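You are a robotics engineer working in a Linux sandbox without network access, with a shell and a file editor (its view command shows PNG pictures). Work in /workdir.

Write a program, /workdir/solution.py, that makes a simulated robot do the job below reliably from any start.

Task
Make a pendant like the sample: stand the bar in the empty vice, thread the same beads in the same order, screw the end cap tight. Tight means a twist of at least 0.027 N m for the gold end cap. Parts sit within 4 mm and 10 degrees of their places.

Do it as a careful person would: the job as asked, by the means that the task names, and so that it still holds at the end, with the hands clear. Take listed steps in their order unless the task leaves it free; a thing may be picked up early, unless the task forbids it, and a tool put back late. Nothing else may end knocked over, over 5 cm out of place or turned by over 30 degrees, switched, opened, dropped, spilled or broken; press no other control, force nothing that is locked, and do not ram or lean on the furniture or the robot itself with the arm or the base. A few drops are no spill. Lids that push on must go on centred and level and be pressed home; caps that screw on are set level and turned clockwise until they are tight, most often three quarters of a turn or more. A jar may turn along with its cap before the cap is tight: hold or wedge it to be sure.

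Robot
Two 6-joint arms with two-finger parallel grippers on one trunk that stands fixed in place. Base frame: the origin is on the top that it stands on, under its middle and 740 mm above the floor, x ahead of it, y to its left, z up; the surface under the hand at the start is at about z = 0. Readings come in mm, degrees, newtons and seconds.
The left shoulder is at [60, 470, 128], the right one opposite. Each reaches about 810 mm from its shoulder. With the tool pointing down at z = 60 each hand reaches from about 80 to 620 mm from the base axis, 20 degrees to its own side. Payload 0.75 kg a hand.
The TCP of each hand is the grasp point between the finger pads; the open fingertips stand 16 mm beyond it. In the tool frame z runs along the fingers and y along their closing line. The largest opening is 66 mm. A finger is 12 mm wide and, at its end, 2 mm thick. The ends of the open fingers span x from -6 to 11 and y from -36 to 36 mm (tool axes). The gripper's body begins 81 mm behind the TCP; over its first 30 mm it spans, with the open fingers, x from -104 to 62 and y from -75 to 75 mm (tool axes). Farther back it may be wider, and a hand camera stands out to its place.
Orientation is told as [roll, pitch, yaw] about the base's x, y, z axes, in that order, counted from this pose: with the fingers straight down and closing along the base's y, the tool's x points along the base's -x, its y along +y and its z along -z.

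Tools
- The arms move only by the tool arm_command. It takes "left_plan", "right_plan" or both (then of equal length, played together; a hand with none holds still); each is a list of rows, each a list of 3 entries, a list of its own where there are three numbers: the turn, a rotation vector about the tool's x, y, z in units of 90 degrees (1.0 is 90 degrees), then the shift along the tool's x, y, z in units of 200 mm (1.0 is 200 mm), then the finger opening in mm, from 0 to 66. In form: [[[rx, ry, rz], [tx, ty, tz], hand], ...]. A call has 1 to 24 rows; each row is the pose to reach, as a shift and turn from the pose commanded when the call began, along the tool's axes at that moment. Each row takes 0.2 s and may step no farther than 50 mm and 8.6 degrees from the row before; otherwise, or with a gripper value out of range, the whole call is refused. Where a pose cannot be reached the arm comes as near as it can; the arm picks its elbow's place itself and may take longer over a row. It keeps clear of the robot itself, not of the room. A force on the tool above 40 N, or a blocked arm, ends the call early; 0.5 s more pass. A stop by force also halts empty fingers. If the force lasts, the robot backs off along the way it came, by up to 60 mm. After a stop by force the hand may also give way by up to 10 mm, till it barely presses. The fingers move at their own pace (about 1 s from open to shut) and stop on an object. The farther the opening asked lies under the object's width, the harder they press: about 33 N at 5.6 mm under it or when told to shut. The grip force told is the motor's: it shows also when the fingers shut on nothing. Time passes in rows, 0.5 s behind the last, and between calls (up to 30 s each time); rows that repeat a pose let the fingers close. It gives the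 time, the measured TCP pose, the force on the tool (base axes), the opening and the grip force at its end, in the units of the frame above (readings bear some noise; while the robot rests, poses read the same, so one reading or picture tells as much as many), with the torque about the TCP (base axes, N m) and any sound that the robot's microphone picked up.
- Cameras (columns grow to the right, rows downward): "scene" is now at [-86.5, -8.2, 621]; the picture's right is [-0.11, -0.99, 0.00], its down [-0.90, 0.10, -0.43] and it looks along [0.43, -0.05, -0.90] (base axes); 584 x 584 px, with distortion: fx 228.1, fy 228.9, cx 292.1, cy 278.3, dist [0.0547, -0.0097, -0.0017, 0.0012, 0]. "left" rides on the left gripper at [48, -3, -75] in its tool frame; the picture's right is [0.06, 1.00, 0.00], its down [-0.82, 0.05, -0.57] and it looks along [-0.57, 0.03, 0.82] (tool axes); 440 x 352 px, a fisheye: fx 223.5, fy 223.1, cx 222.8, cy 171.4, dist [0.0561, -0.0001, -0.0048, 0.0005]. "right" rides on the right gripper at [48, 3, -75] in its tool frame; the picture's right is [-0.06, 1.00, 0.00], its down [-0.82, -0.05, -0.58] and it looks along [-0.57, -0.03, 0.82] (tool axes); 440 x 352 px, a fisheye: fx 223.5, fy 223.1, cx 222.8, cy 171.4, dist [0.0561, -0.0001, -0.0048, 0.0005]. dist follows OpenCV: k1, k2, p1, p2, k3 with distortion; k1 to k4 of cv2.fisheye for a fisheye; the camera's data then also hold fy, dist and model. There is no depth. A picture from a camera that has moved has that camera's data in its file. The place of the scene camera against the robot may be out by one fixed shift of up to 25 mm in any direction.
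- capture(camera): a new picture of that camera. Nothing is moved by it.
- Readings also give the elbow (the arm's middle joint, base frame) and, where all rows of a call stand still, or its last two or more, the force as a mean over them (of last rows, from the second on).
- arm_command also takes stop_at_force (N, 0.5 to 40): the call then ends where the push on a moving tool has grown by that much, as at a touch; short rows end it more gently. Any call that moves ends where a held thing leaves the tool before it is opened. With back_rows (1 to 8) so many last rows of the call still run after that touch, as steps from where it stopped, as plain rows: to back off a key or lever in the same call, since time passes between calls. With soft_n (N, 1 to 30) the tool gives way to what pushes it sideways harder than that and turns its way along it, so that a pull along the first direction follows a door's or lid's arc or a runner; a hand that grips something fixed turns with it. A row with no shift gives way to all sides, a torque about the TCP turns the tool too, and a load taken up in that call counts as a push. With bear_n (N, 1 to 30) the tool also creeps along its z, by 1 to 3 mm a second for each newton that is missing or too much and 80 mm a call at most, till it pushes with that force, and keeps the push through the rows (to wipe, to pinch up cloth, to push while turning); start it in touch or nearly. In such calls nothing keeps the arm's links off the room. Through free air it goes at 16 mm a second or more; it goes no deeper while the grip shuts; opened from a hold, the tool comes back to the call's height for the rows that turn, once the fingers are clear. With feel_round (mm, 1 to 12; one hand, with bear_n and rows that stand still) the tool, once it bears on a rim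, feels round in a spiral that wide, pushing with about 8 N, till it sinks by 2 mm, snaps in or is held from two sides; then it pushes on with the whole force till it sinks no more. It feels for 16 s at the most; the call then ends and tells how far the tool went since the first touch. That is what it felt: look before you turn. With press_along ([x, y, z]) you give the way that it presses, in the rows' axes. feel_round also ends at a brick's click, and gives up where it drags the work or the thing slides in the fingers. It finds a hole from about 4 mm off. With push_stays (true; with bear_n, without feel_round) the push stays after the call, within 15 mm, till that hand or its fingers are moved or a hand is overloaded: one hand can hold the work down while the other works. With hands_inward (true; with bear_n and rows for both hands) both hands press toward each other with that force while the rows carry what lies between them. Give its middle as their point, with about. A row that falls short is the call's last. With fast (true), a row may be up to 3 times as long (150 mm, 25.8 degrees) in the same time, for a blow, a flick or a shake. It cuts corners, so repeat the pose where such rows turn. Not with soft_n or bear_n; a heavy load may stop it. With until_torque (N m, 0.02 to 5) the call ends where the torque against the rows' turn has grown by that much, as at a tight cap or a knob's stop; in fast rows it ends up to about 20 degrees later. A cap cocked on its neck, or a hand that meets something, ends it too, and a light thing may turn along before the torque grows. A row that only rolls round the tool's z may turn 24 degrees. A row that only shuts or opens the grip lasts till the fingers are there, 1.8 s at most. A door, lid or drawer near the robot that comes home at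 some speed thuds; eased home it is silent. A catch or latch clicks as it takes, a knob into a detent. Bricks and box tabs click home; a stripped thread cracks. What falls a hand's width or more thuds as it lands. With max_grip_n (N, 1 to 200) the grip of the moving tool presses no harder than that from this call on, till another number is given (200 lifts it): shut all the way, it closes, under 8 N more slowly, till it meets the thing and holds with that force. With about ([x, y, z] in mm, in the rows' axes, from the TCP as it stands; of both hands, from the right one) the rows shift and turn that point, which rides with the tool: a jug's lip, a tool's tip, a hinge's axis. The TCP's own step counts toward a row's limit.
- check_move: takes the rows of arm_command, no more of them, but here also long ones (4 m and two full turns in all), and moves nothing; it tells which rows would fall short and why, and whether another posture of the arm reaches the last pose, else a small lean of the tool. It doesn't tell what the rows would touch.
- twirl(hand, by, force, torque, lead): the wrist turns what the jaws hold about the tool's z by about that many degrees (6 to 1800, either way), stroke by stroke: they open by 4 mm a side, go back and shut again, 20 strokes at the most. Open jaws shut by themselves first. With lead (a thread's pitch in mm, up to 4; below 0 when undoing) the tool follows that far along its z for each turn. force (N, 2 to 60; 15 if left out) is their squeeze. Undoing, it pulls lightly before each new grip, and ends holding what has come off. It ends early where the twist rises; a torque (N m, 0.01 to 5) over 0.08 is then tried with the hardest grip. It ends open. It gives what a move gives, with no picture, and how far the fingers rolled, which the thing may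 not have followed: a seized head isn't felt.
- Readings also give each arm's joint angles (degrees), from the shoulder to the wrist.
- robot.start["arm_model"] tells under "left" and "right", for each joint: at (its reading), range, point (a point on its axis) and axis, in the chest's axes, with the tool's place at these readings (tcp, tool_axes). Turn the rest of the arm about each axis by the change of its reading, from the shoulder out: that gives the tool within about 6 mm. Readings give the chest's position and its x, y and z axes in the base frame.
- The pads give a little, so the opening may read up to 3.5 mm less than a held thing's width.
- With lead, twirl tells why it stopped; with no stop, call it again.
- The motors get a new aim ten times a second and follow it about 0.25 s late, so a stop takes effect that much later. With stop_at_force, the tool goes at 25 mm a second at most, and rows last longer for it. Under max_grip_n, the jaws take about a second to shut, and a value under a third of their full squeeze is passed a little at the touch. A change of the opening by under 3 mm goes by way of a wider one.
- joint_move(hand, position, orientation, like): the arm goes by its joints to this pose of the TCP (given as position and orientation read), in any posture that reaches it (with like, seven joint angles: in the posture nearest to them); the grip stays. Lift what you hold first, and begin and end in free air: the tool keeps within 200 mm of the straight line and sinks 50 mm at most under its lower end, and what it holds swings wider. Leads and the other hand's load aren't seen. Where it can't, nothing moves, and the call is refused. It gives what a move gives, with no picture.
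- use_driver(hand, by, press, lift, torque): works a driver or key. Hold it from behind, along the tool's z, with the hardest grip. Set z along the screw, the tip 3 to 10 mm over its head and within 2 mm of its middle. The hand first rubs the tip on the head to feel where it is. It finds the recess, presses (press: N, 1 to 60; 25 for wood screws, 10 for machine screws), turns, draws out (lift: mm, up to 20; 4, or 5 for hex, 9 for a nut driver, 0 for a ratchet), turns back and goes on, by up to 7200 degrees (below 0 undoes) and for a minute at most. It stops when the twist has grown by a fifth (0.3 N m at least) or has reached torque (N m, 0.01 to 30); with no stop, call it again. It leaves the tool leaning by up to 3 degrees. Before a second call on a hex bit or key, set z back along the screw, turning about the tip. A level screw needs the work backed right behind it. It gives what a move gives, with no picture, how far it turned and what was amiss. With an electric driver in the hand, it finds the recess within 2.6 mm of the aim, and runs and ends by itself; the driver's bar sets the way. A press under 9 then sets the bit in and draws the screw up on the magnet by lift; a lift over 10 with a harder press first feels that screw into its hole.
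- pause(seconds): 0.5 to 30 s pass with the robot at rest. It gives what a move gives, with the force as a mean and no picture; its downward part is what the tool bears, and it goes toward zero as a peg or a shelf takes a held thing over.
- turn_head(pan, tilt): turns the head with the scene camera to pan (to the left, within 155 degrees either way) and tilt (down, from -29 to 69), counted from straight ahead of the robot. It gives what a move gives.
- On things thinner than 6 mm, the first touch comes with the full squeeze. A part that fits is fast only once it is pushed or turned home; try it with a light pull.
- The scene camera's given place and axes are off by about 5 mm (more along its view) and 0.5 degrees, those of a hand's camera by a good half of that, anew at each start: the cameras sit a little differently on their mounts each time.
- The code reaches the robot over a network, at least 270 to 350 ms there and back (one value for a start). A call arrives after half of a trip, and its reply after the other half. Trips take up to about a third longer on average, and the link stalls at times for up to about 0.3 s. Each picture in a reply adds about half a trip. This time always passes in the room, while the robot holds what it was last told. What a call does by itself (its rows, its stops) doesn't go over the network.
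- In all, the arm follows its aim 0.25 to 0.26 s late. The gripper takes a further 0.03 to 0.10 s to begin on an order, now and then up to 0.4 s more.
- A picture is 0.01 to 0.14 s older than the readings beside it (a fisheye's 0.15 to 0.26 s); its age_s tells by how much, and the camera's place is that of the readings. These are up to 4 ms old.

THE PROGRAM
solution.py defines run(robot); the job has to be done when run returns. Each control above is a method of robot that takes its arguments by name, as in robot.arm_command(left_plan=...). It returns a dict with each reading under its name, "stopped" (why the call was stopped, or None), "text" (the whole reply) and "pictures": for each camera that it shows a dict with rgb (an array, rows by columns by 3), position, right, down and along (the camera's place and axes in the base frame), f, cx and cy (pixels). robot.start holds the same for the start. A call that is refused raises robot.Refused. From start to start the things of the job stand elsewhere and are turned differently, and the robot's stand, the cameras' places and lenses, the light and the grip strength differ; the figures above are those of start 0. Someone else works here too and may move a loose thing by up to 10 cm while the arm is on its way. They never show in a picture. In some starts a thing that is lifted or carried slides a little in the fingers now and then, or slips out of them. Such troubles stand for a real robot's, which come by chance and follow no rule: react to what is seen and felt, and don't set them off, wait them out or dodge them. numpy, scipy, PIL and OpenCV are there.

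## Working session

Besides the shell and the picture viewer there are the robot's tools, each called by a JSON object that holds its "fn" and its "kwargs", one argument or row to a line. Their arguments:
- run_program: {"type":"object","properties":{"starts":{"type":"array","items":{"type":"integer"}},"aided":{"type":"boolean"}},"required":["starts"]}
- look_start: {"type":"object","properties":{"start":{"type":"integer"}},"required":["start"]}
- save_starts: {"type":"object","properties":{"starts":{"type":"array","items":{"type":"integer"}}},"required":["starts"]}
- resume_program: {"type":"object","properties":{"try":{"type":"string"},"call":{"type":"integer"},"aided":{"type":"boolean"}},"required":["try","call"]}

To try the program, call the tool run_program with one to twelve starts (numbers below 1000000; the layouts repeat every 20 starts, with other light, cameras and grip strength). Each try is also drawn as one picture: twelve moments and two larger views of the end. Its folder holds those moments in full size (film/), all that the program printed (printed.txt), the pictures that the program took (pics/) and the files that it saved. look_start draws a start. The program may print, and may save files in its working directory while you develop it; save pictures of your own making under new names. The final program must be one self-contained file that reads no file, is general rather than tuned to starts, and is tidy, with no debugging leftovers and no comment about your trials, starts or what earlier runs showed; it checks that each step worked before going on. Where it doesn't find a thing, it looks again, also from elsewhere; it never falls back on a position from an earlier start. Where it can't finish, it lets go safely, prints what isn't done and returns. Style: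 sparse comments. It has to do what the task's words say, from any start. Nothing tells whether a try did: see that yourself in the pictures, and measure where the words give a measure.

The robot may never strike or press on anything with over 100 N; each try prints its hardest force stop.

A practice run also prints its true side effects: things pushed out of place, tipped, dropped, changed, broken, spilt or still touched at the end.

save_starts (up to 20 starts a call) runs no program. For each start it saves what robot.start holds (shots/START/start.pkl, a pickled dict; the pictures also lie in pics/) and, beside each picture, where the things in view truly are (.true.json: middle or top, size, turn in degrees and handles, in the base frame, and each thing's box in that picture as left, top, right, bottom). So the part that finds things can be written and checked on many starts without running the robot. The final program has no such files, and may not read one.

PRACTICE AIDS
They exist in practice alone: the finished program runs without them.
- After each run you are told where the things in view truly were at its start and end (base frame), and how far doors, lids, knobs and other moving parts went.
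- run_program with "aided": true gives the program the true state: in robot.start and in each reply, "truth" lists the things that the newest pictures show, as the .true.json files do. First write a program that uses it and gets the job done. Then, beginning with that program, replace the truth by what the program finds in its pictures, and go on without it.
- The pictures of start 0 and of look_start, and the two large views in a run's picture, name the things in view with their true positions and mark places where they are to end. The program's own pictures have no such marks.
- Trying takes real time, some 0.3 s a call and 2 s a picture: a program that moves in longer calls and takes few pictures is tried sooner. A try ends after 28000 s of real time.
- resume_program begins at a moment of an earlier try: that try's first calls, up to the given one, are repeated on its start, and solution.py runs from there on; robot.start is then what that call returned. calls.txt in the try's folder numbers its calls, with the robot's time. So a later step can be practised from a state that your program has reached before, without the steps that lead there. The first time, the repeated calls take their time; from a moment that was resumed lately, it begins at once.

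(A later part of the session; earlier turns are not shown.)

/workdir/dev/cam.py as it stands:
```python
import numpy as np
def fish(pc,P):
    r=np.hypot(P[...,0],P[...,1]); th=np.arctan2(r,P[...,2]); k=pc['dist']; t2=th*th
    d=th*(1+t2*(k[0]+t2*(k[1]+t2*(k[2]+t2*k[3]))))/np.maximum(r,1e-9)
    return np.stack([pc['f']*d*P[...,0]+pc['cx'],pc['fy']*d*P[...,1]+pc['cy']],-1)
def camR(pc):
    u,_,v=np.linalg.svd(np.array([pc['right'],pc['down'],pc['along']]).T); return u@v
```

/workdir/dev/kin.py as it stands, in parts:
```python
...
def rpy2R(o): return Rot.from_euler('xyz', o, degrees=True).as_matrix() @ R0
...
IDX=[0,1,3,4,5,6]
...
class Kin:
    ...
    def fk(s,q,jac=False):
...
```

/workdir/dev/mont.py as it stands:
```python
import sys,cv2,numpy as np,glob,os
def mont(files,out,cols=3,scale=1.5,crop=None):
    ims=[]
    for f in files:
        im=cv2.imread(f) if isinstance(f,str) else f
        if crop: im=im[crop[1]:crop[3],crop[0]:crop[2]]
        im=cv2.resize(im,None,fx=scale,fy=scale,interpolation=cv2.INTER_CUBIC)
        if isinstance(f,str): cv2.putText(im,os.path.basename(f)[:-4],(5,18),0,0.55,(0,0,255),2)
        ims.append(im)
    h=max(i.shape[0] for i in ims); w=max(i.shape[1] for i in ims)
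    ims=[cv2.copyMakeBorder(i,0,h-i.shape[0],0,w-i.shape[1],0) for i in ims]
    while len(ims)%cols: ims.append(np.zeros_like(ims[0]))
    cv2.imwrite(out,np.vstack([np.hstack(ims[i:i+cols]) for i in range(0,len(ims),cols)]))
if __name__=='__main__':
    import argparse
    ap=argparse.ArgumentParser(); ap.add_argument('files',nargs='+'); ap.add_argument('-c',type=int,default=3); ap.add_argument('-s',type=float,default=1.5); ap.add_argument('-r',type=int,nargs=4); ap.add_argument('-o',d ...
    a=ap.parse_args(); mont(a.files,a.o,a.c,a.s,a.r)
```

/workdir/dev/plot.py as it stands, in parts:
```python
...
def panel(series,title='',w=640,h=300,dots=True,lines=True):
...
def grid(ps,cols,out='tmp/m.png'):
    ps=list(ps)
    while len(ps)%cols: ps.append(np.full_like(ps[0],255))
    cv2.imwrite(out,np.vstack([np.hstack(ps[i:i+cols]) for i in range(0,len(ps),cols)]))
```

```bash
cd /workdir; cat runs/006_start1/printed.txt; cat > tmp/a.py <<'EOF'
import sys; sys.path.insert(0,'dev')
from kin import *
from plot import *
import pickle
np.set_printoptions(precision=2,suppress=True,linewidth=200)
log,m=pickle.load(open('runs/006_start1/log.pkl','rb'))
QC=np.array([l[1][-1] for l in log]);QR=np.array([l[2] for l in log]); QJ=np.array([np.array(l[3]['right_joint angles'])[IDX] for l in log])
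grid([panel([QC[:,j],QR[:,j]],'q%d cmd/read'%j,w=1700,h=250) for j in range(6)],1)
log,m=pickle.load(open('runs/006_start6/log.pkl','rb')); K=Kin(m['right'])
for tag in ('dither','plain','pause'):
    E=np.array([l[2]-l[1][-1] for l in log if l[0]==tag]); P=np.array([K.fk(l[2])[0] for l in log if l[0]==tag]); print(tag,E.mean(0),E.std(0),P.std(0))
EOF
python3 tmp/a.py;  python3 dev/mont.py $(ls runs/006_start0/pics/*left.png | tail -6)  $(ls runs/006_start0/pics/*right.png | tail -6) -c 4 -s 1.1 -o tmp/m2.png
```

```text
/workdir/runs/006_start1
dither [ 0.12  0.7  -0.07 -0.57  0.21  0.13] [0.09 0.18 0.2  0.07 0.17 0.14] [0.68 0.91 1.29]
plain [ 0.2   0.81  0.01 -0.57  0.16  0.09] [0.27 0.52 0.38 0.21 0.29 0.38] [1.84 1.9  5.03]
pause [ 0.17  0.72 -0.07 -0.57  0.15  0.08] [0.19 0.39 0.26 0.14 0.25 0.29] [1.35 0.92 3.3 ]
```

View /workdir/tmp/m.png

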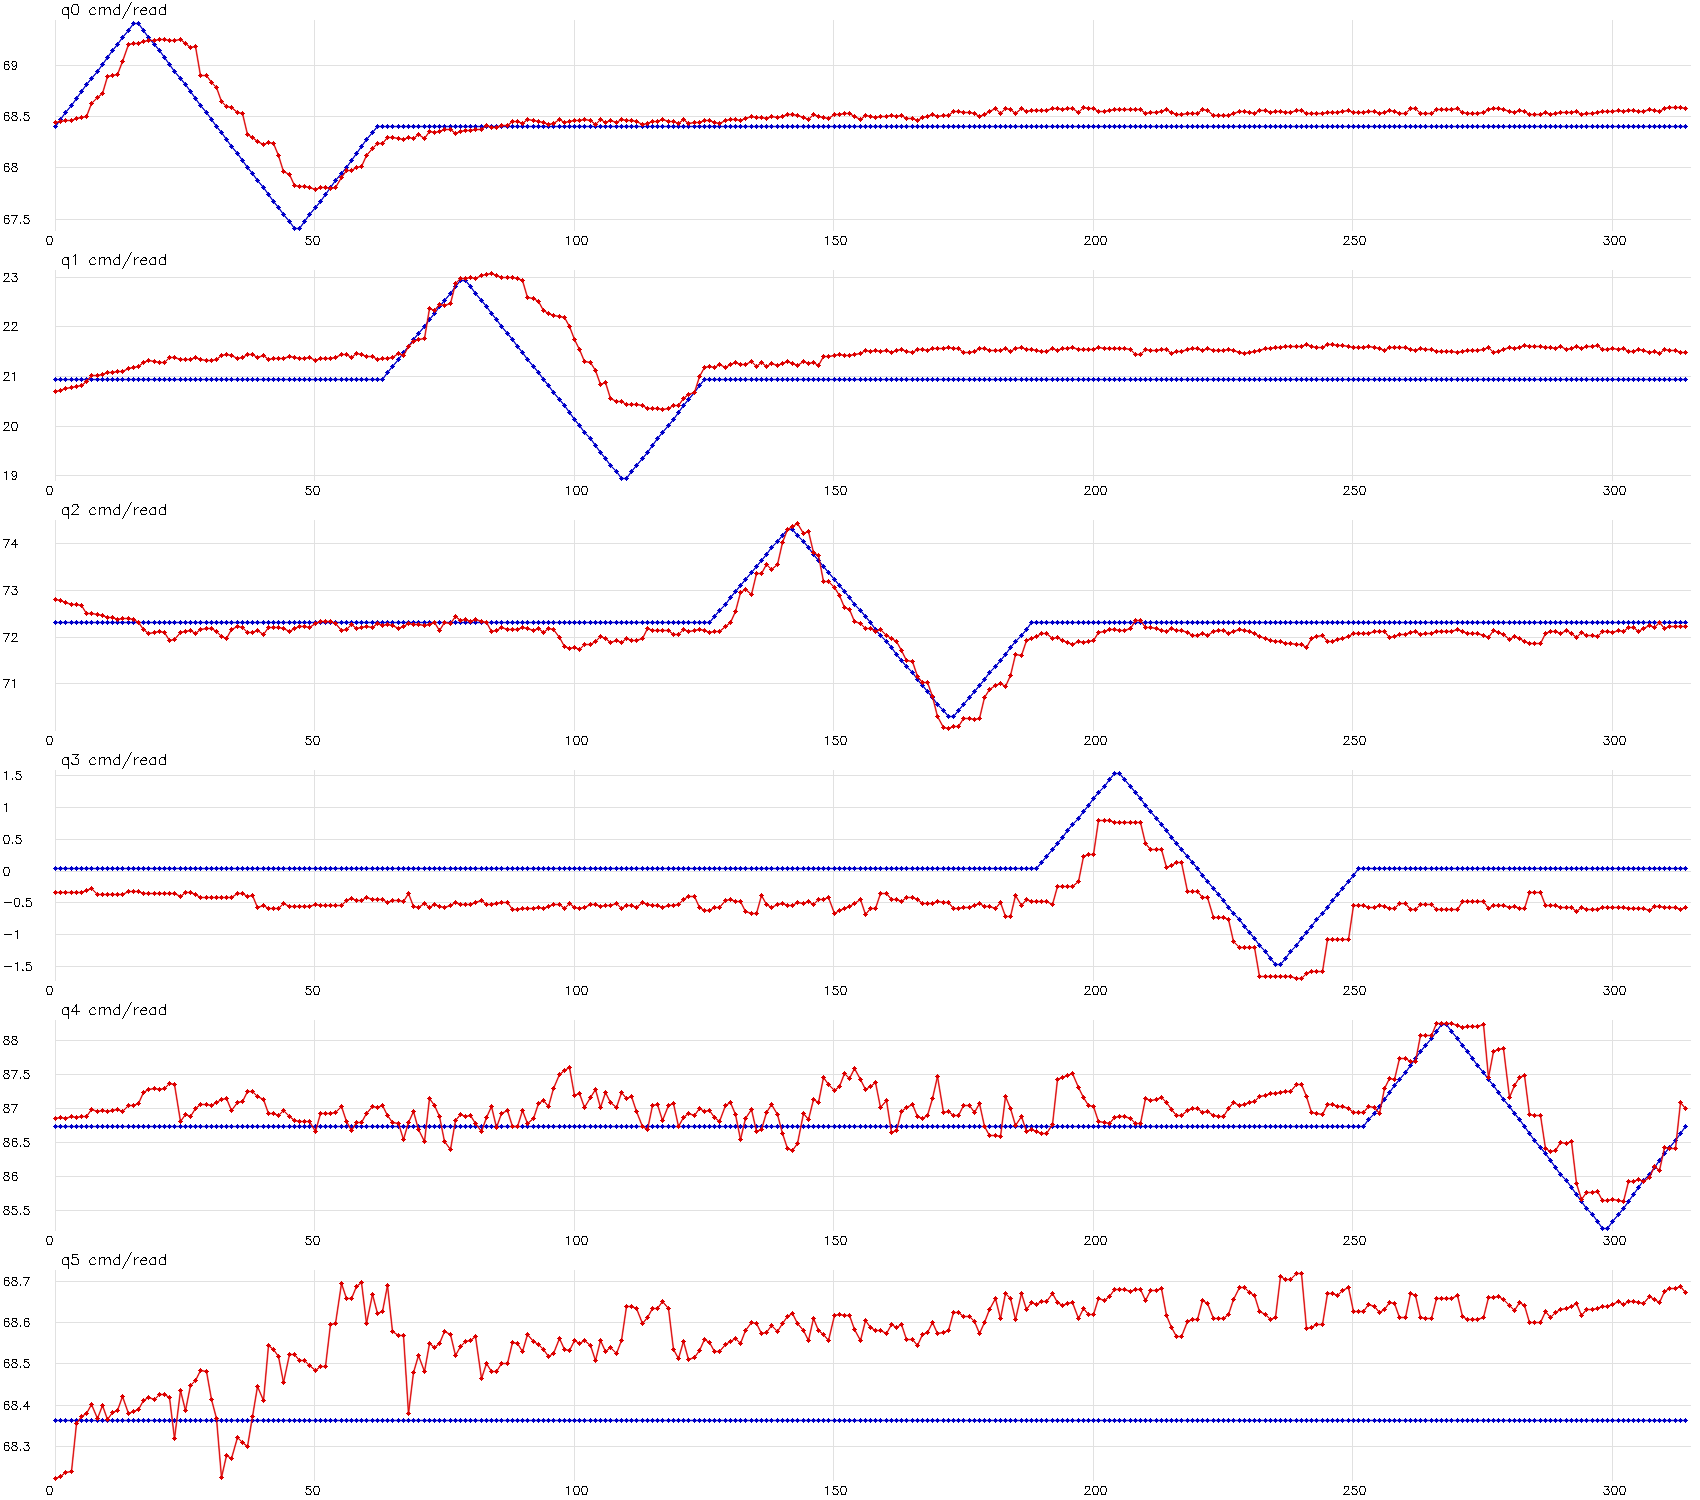

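View /workdir/tmp/m2.png

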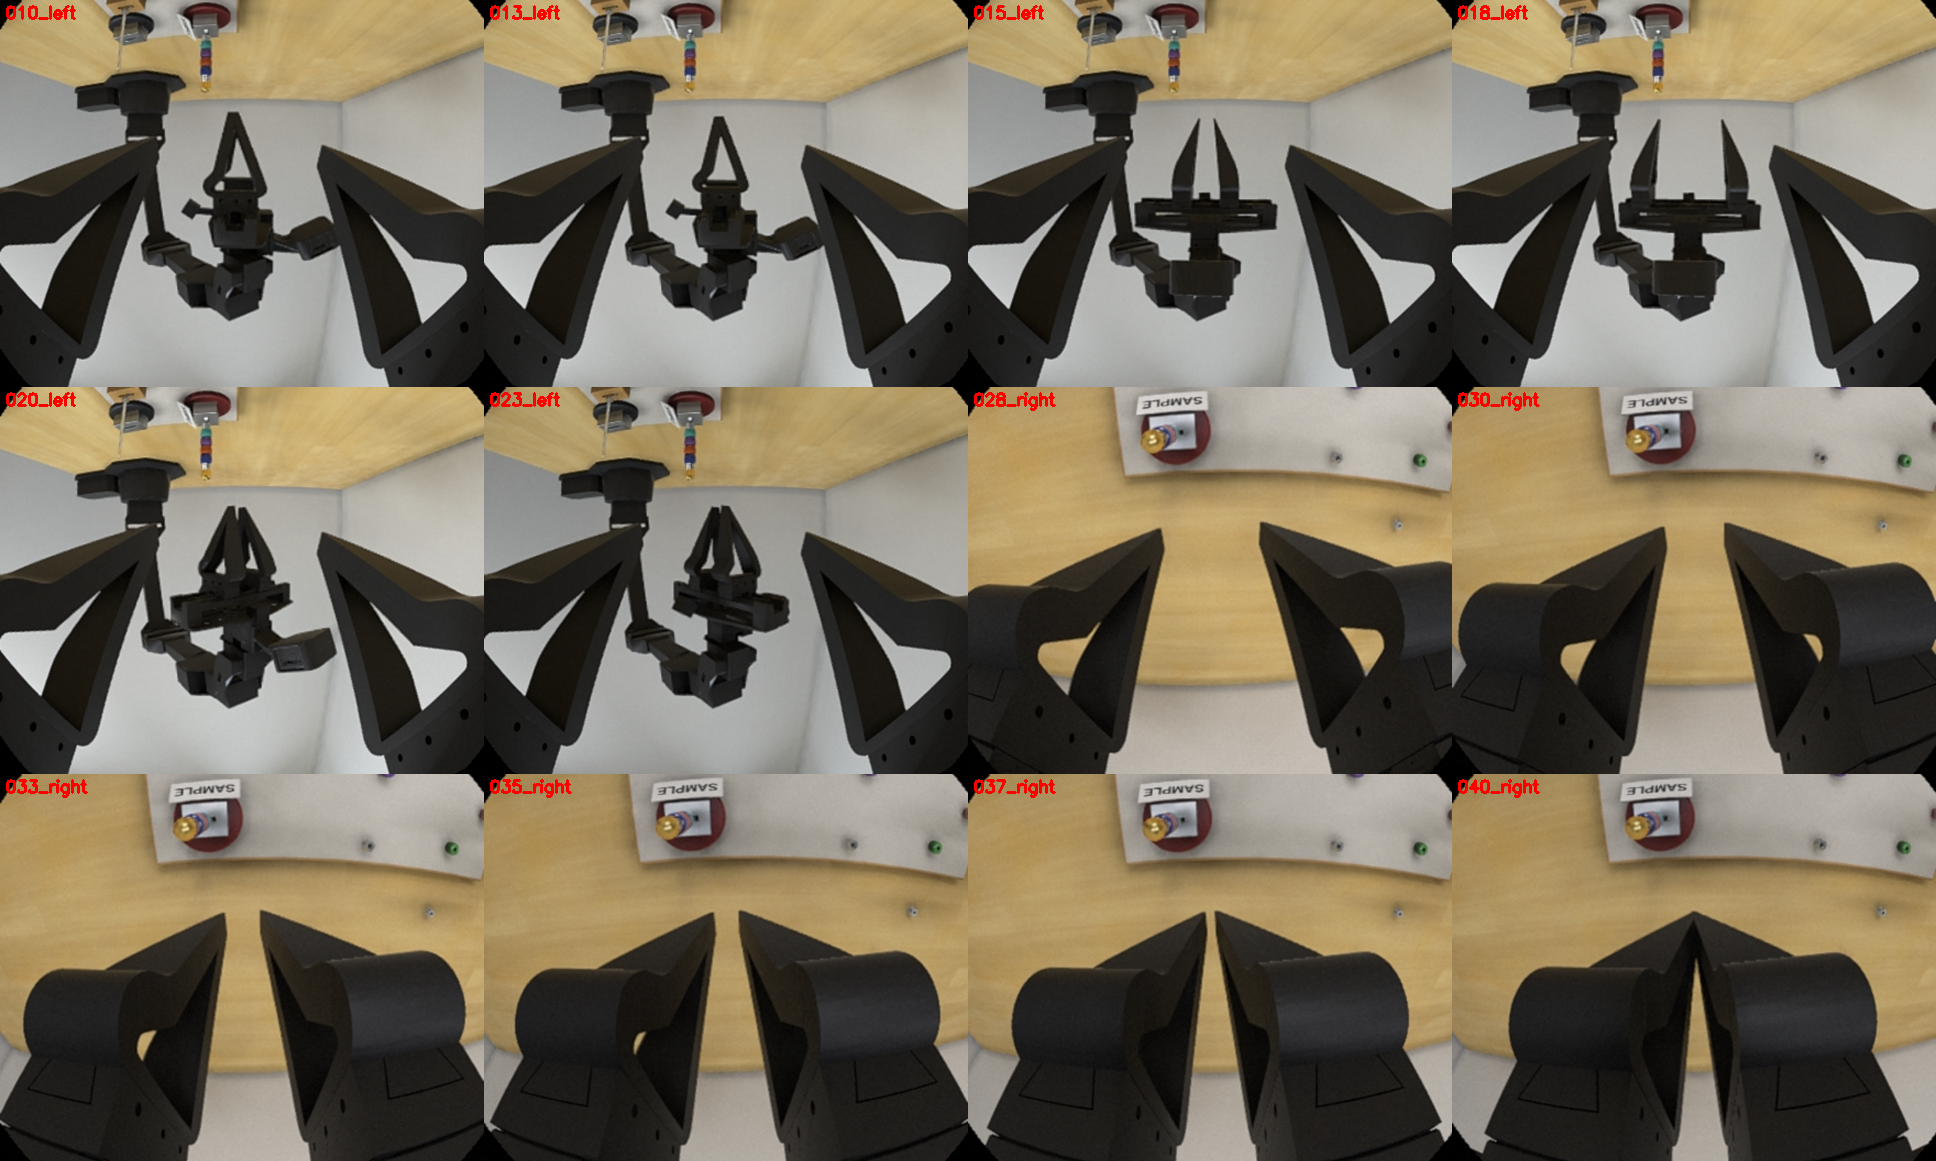

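```bash
cd /workdir; cat > tmp/a.py <<'EOF'
import sys; sys.path.insert(0,'dev')
from kin import *
from cam import *
from plot import *
import pickle
from scipy.optimize import least_squares
np.set_printoptions(precision=2,suppress=True,linewidth=200)
log,m=pickle.load(open('runs/004_start1/log.pkl','rb'))
P=np.array([l[3]['right_position'] for l in log[98:146]]); C=np.array([l[1] for l in log[98:146]])
print('z sweep: step noise',np.diff(P-C,axis=0).std(0),'lateral range',np.ptp(P[:,:2],axis=0))
log,m=pickle.load(open('runs/006_start12/log.pkl','rb')); K=Kin(m['right'])
pics=[l[1] for l in log if l[0]=='pic']; backs=[l for l in log if l[0]=='back']; aways=[l for l in log if l[0]=='away']
cv2.imwrite('tmp/m.png',cv2.resize(pics[0]['rgb'][...,::-1],None,fx=2,fy=2))
def unfish(pc,uv):
    xy=(uv-[pc['cx'],pc['cy']])/[pc['f'],pc['fy']]; d=np.linalg.norm(xy,axis=-1); th=d.copy(); k=pc['dist']
    for i in range(8): t2=th*th; th=d/(1+t2*(k[0]+t2*(k[1]+t2*(k[2]+t2*k[3]))))
    return np.concatenate([xy*(np.sin(th)/d)[...,None],np.cos(th)[...,None]],-1)
g0=cv2.cvtColor(pics[0]['rgb'],cv2.COLOR_RGB2GRAY); mask=cv2.erode((cv2.blur(g0,(9,9))>60).astype(np.uint8),np.ones((5,5))); mask[200:]=0; mask[125:,:170]=0; mask[110:,280:]=0
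pts=cv2.goodFeaturesToTrack(g0,40,0.03,8,mask=mask)
r=unfish(pics[0],pts[:,0])@camR(pics[0]).T; X=pics[0]['position']+r*((20-pics[0]['position'][2])/r[:,2])[:,None]
print(len(X))
for pc,b,a in zip(pics,backs,aways):
    g=cv2.cvtColor(pc['rgb'],cv2.COLOR_RGB2GRAY); pr=fish(pc,(X-pc['position'])@camR(pc)).astype(np.float32)
    p1,ok,_=cv2.calcOpticalFlowPyrLK(g0,g,pts,pr[:,None].copy(),winSize=(15,15),maxLevel=1,flags=cv2.OPTFLOW_USE_INITIAL_FLOW)
    d=p1[:,0]-pr; print(a[1][0]-b[1][0],b[2]-backs[0][2],np.median(d,0),np.median(np.abs(d-np.median(d,0)),0))
EOF
python3 tmp/a.py
```

```text
z sweep: step noise [0.18 0.4  0.78] lateral range [1.9 3.9]
36
[3. 0. 0. 0. 0. 0.] [0. 0. 0. 0. 0. 0.] [0. 0.] [0. 0.]
[-3.  0.  0.  0.  0.  0.] [-0.26 -0.1   0.16 -0.03  0.04  0.05] [-0.05 -0.08] [0.07 0.21]
[0. 3. 0. 0. 0. 0.] [-0.2   0.68  0.03 -0.25  0.37  0.16] [ 0.   -0.53] [0.21 0.25]
[ 0. -3.  0.  0.  0.  0.] [-0.2  -0.78  0.06 -0.3  -0.   -0.04] [-0.36  0.64] [0.1 0.2]
[0. 0. 3. 0. 0. 0.] [-0.19 -0.75  0.65 -0.2   0.03 -0.05] [-0.06 -0.02] [0.24 0.22]
[ 0.  0. -3.  0.  0.  0.] [-0.2  -0.63 -0.27 -0.23 -0.01  0.04] [-0.37  0.64] [0.18 0.19]
[0. 0. 0. 3. 0. 0.] [-0.12 -0.64 -0.18 -0.01  0.19  0.17] [-0.29  0.56] [0.2  0.16]
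[ 0.  0.  0. -3.  0.  0.] [-0.14 -0.64 -0.11 -0.26  0.24  0.11] [-0.43  0.53] [0.15 0.16]
[0. 0. 0. 0. 3. 0.] [-0.17 -0.62 -0.08 -0.06  0.57  0.04] [-0.25  0.41] [0.26 0.27]
[ 0.  0.  0.  0. -3.  0.] [-0.12 -0.58 -0.08 -0.3  -0.06  0.13] [-0.38  0.67] [0.14 0.21]
[0. 0. 0. 0. 0. 3.] [-0.12 -0.6   0.13 -0.3  -0.25  0.24] [-0.23  0.51] [0.29 0.42]
[ 0.  0.  0.  0.  0. -3.] [-0.14 -0.56  0.17 -0.23 -0.21 -0.09] [-0.16  0.29] [0.22 0.15]
[ 0.55 -0.92 -1.84 -1.93  1.25  1.65] [ 0.18 -0.6   0.11 -0.33 -0.13  0.55] [0.08 0.5 ] [0.34 0.18]
[ 0.43  0.92  0.17  1.74  1.26 -1.99] [ 0.21 -0.04  0.17  0.23  0.14 -0.24] [0.24 0.06] [0.12 0.2 ]
[ 1.43 -1.87  0.92 -1.3   1.45  0.17] [ 0.39 -1.04  0.52 -0.46 -0.04  0.18] [0.57 0.77] [0.35 0.18]
[-0.8  -0.31 -1.89 -1.5   0.68  0.59] [-0.36 -0.86  0.07 -0.24 -0.11  0.39] [-0.7   0.66] [0.17 0.28]
[ 0.46 -0.47  1.99  1.92  0.74  0.6 ] [ 0.07 -0.71  0.38  0.07  0.46  0.36] [-0.1   0.31] [0.2  0.09]
[ 0.75 -0.44 -1.46  0.89  0.1  -0.76] [ 0.43 -0.57 -0.33 -0.13  0.33  0.15] [0.14 0.8 ] [0.47 0.29]
[-0.06  1.56  1.74 -0.57  0.29 -0.71] [ 0.14  0.44  0.7  -0.03  0.22 -0.16] [ 0.64 -0.59] [0.44 0.2 ]
[ 0.38 -0.65 -0.43  1.56 -1.09  0.49] [ 0.17 -0.22  0.19 -0.19 -0.02  0.51] [0.17 0.26] [0.14 0.09]
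[-1.66  1.33  1.15 -1.04  1.51 -1.77] [-0.17  0.42  0.57 -0.32 -0.04 -0.19] [ 0.11 -0.62] [0.4 0.5]
[-0.66 -1.4  -0.2   1.19 -1.08 -1.79] [-0.2  -0.87  0.18 -0.01 -0.26 -0.11] [-0.72  0.65] [0.27 0.15]
[-0.38 -1.21 -1.64  0.32 -0.81  0.69] [-0.19 -0.85 -0.12 -0.01  0.03  0.61] [-0.33  0.74] [0.21 0.21]
[-1.2   1.77 -0.54 -1.58  0.52  1.71] [-0.43  0.66 -0.19 -0.25  0.61  0.13] [-0.2  -0.52] [0.21 0.36]
```

```bash
cd /workdir; python3 -c "
import sys; sys.path.insert(0,'dev')
from mont import mont
import cv2,pickle,numpy as np
log,m=pickle.load(open('runs/006_start0/log.pkl','rb'))
g=lambda im:(255*(im[...,::-1]/255.)**.55).astype(np.uint8)
print([l[0]['right_width'] for l in log])
ims=[g(log[6][1]['rgb'][110:200,110:190]),g(log[6][1]['rgb'][110:200,270:350]),g(log[9][1]['rgb'][110:200,180:260]),g(log[11][1]['rgb'][110:200,180:260])]
ims+=[g(log[1][1]['rgb'][100:190,150:230]),g(log[1][1]['rgb'][160:250,230:310]),g(log[2][1]['rgb'][100:190,170:250]),g(log[3][1]['rgb'][100:190,150:230])]
mont(ims,'tmp/m.png',4,6)
"
```

```text
[66.1, 14.5, 14.5, 66.1, 14.2, 14.2, 65.8, 40.0, 23.8, 13.9, 9.9, 3.5, 0.0]
```

View /workdir/tmp/m.png

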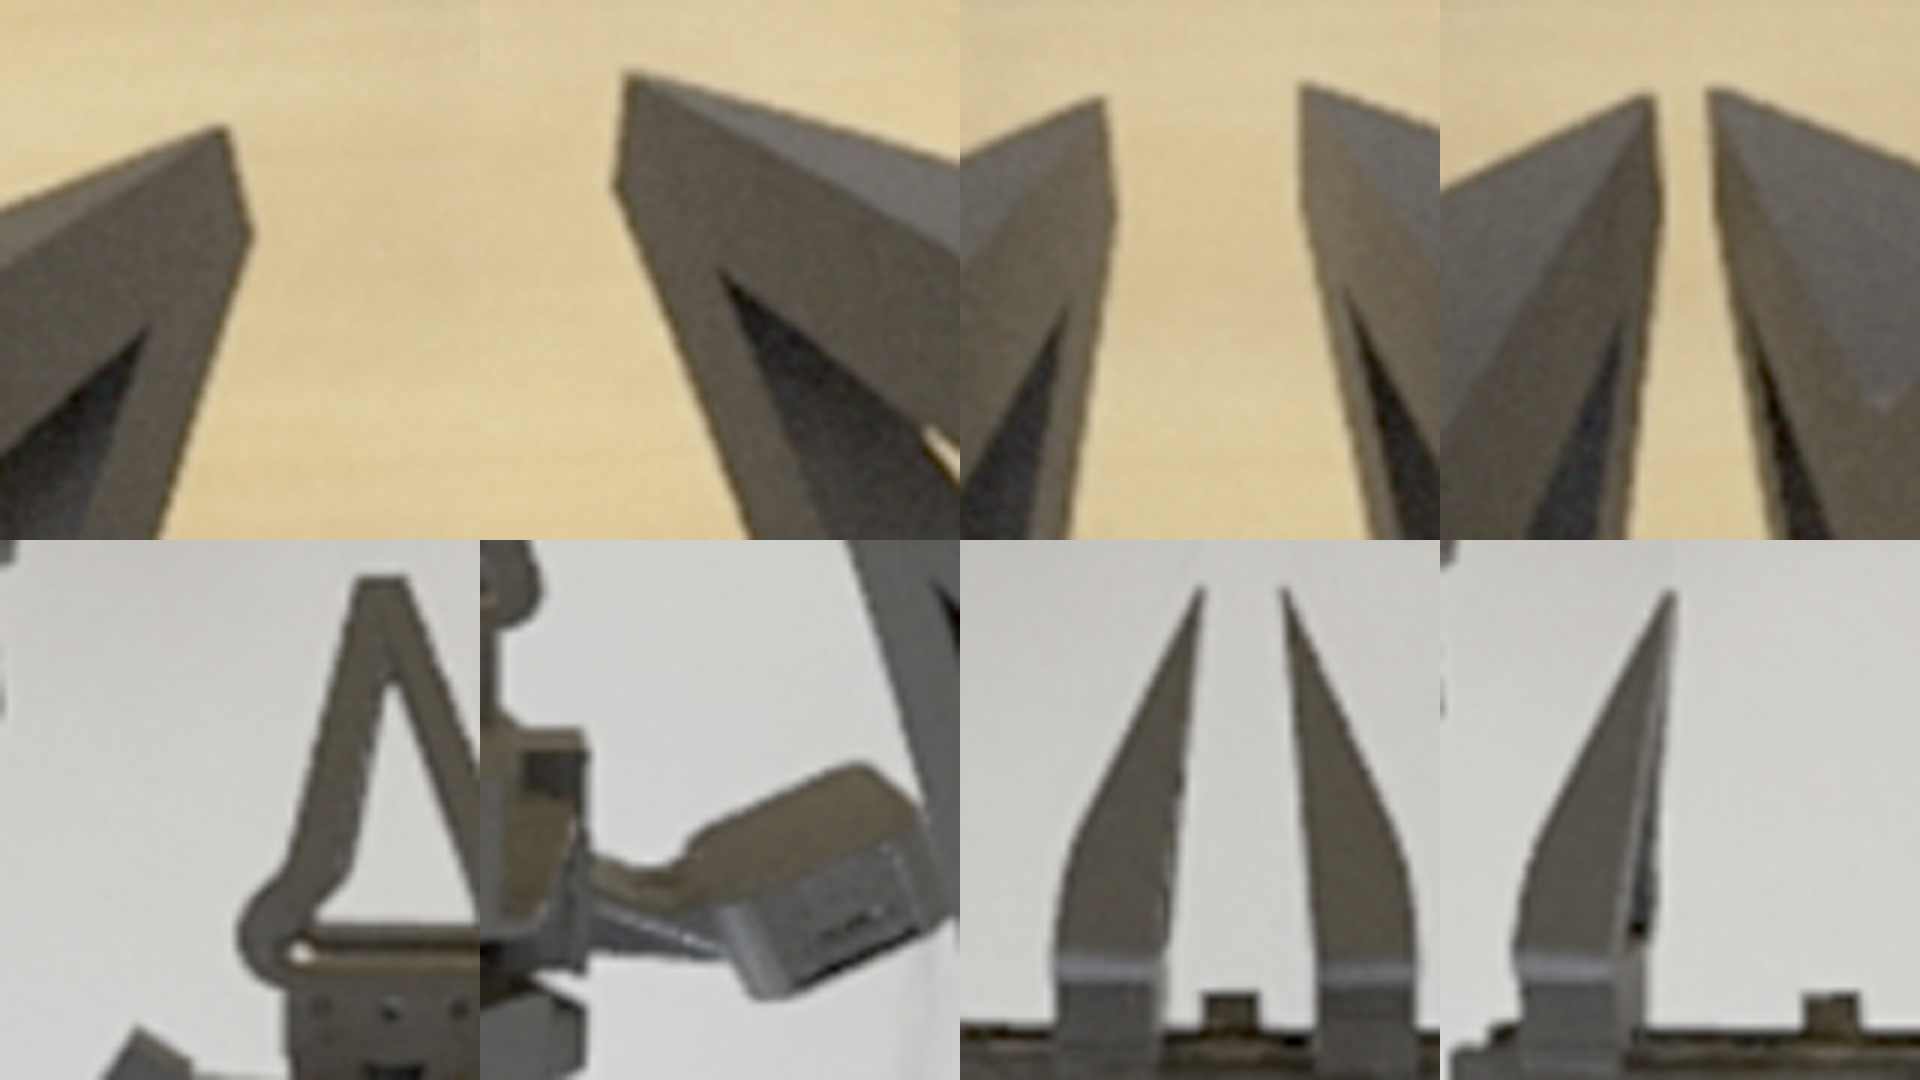

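```bash
cd /workdir; cat >> dev/cam.py <<'EOF'
def unfish(pc,uv):
    xy=(np.asarray(uv,float)-[pc['cx'],pc['cy']])/[pc['f'],pc['fy']]; d=np.maximum(np.linalg.norm(xy,axis=-1),1e-9); th=d.copy(); k=pc['dist']
    for i in range(8): t2=th*th; th=d/(1+t2*(k[0]+t2*(k[1]+t2*(k[2]+t2*k[3]))))
    return np.concatenate([xy*(np.sin(th)/d)[...,None],np.cos(th)[...,None]],-1)
EOF
cat > tmp/a.py <<'EOF'
import sys; sys.path.insert(0,'dev')
from kin import *
from cam import *
import pickle,cv2
from scipy.ndimage import map_coordinates
from scipy.optimize import least_squares
np.set_printoptions(precision=2,suppress=True,linewidth=200)
log,m=pickle.load(open('runs/006_start0/log.pkl','rb'))
def mount(rep,pc,s):
    R=rpy2R(rep[s+'_orientation']); return R.T@(pc['position']-rep[s+'_position']),R.T@camR(pc)
# chain: outer point, tip +x corner (outer), tip +x inner, tip -x corner, inner far point ; y relative to half opening
M0=np.array([[14,11,-4],[6,1.5,16],[6,0.5,16],[-4,0.5,16],[-14,2,-14.]])
SEG=[(0,1),(2,3),(3,4)]
def pts(M,w):
    P=[];T=[]
    for sg in (-1,1):
        N=M.copy(); N[:,1]=sg*(N[:,1]+w/2)
        for (a,b),(t0,t1) in zip(SEG,((0.1,.85),(.22,.8),(.12,.9))):
            for t in np.linspace(t0,t1,10): P.append(N[a]+t*(N[b]-N[a])); T.append((N[b]-N[a])*sg)
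    return np.array(P),np.array(T)
def proj(pc,c,Rc,M,w):
    P,T=pts(M,w); uv=fish(pc,(P-c)@Rc); d=fish(pc,(P+T*.001-c)@Rc)-uv; d/=np.linalg.norm(d,axis=1)[:,None]
    return uv,np.c_[-d[:,1],d[:,0]]
def meas(g,uv,n,r):
    t=np.arange(-r,r+.01,.25); S=uv[:,None]+t[None,:,None]*n[:,None]; v=map_coordinates(g,[S[...,1],S[...,0]],order=1)
    d=np.abs(v[:,4:]-v[:,:-4]); tt=t[2:-2]; w=np.maximum(d-d.max(1,keepdims=True)*.6,0); k=d.argmax(1); w*=np.abs(tt[None]-tt[k][:,None])<2
    return uv+n*((w*tt).sum(1)/(w.sum(1)+1e-9))[:,None]
D=[(l[1],l[0]['right_width'],cv2.GaussianBlur(l[1]['rgb'].astype(np.float32).mean(2),(0,0),.6),*mount(l[0],l[1],'right')) for l in log[6:11]]
def unpack(x):
    M=M0.copy(); M[0,:2]+=x[:2]; M[1]+=x[2:5]; M[2]+=[x[2],x[5],x[4]]; M[3]+=[x[6],x[5],x[4]]; M[4,:2]+=x[7:9]; return M
x=np.zeros(10)
for r in (14,8,4,3,3):
    O=[]
    for pc,w,g,c,Rc in D:
        uv,n=proj(pc,c+[0,x[9],0],Rc,unpack(x),w); O.append(meas(g,uv,n,min(r,w)))
    def res(x):
        o=[]
        for (pc,w,g,c,Rc),q in zip(D,O):
            uv,n=proj(pc,c+[0,x[9],0],Rc,unpack(x),w); o.append(((q-uv)*n).sum(1))
        return np.r_[np.ravel(o),x*.02]
    s=least_squares(res,x,loss='soft_l1',f_scale=.3); x=s.x; print(x,np.median(np.abs(s.fun)))
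M=unpack(x); print(M)
X=[]
for st in range(20):
    rep=pickle.load(open(f'shots/{st}/start.pkl','rb'))
    for sd in ('left','right'):
        pc=rep['pictures'][sd]; c,Rc=mount(rep,pc,sd); g=cv2.GaussianBlur(pc['rgb'].astype(np.float32).mean(2),(0,0),.6); y=np.zeros(3)
        for r in (20,14,8,4,3,3):
            uv,n=proj(pc,c+y,Rc,M,66); q=meas(g,uv,n,r)
            def res(y):
                uv,n=proj(pc,c+y,Rc,M,66); return ((q-uv)*n).sum(1)
            s=least_squares(res,y,loss='soft_l1',f_scale=.3); y=s.x
        X.append(np.r_[c,y,np.median(np.abs(s.fun))])
X=np.array(X); print(X[:10]); print(X[::2].mean(0),X[1::2].mean(0),X.std(0),np.abs(X).max(0),sep='\n')
EOF
python3 tmp/a.py
```

```text
[-1.8  -0.36  2.18  0.17 -0.8  -0.59  2.53  1.68  1.01  1.89] 0.18508284811398512
[-2.09  0.13  2.18  0.53 -0.78 -0.58  2.5   1.79  0.97  1.89] 0.18137314706798907
[-2.15  0.32  2.24  0.35 -0.78 -0.58  2.5   1.79  0.97  1.89] 0.17925792660055712
[-2.14  0.27  2.21  0.43 -0.78 -0.58  2.49  1.79  0.97  1.89] 0.1762383458527983
[-2.14  0.28  2.22  0.39 -0.78 -0.58  2.49  1.79  0.97  1.89] 0.17634442603306122
[[ 11.86  11.28  -4.  ]
 [  8.22   1.89  15.22]
 [  8.22  -0.08  15.22]
 [ -1.51  -0.08  15.22]
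 [-12.21   2.97 -14.  ]]
[[ 46.95  -2.84 -75.91  -0.33   2.87   3.29   0.12]
 [ 46.93   1.97 -75.09  -0.01   1.59  -0.22   0.2 ]
 [ 48.12  -3.25 -75.97  -4.84   3.07   1.14   0.11]
 [ 48.74   3.7  -74.97  -6.79  -2.14   4.48   0.08]
 [ 47.67  -2.57 -75.77  -0.77   0.79  -0.19   0.11]
 [ 46.62   3.24 -75.22  -0.27   0.62   1.93   0.28]
 [ 47.38  -3.47 -75.91   0.88   1.46  -0.37   0.19]
 [ 48.9    1.57 -74.86  -0.23   0.74   0.8    0.12]
 [ 47.85  -2.17 -76.08  -2.23   0.49  -2.92   0.11]
 [ 46.93   4.29 -74.96   2.42  -0.15  -5.27   0.13]]
[ 47.58  -2.78 -75.93  -0.85   1.14   0.19   0.13]
[ 47.59   3.01 -74.94   0.02   0.27  -1.51   0.14]
[0.83 2.97 0.52 2.68 1.72 3.19 0.06]
[49.09  4.32 76.21  6.79  3.74  7.51  0.31]
```

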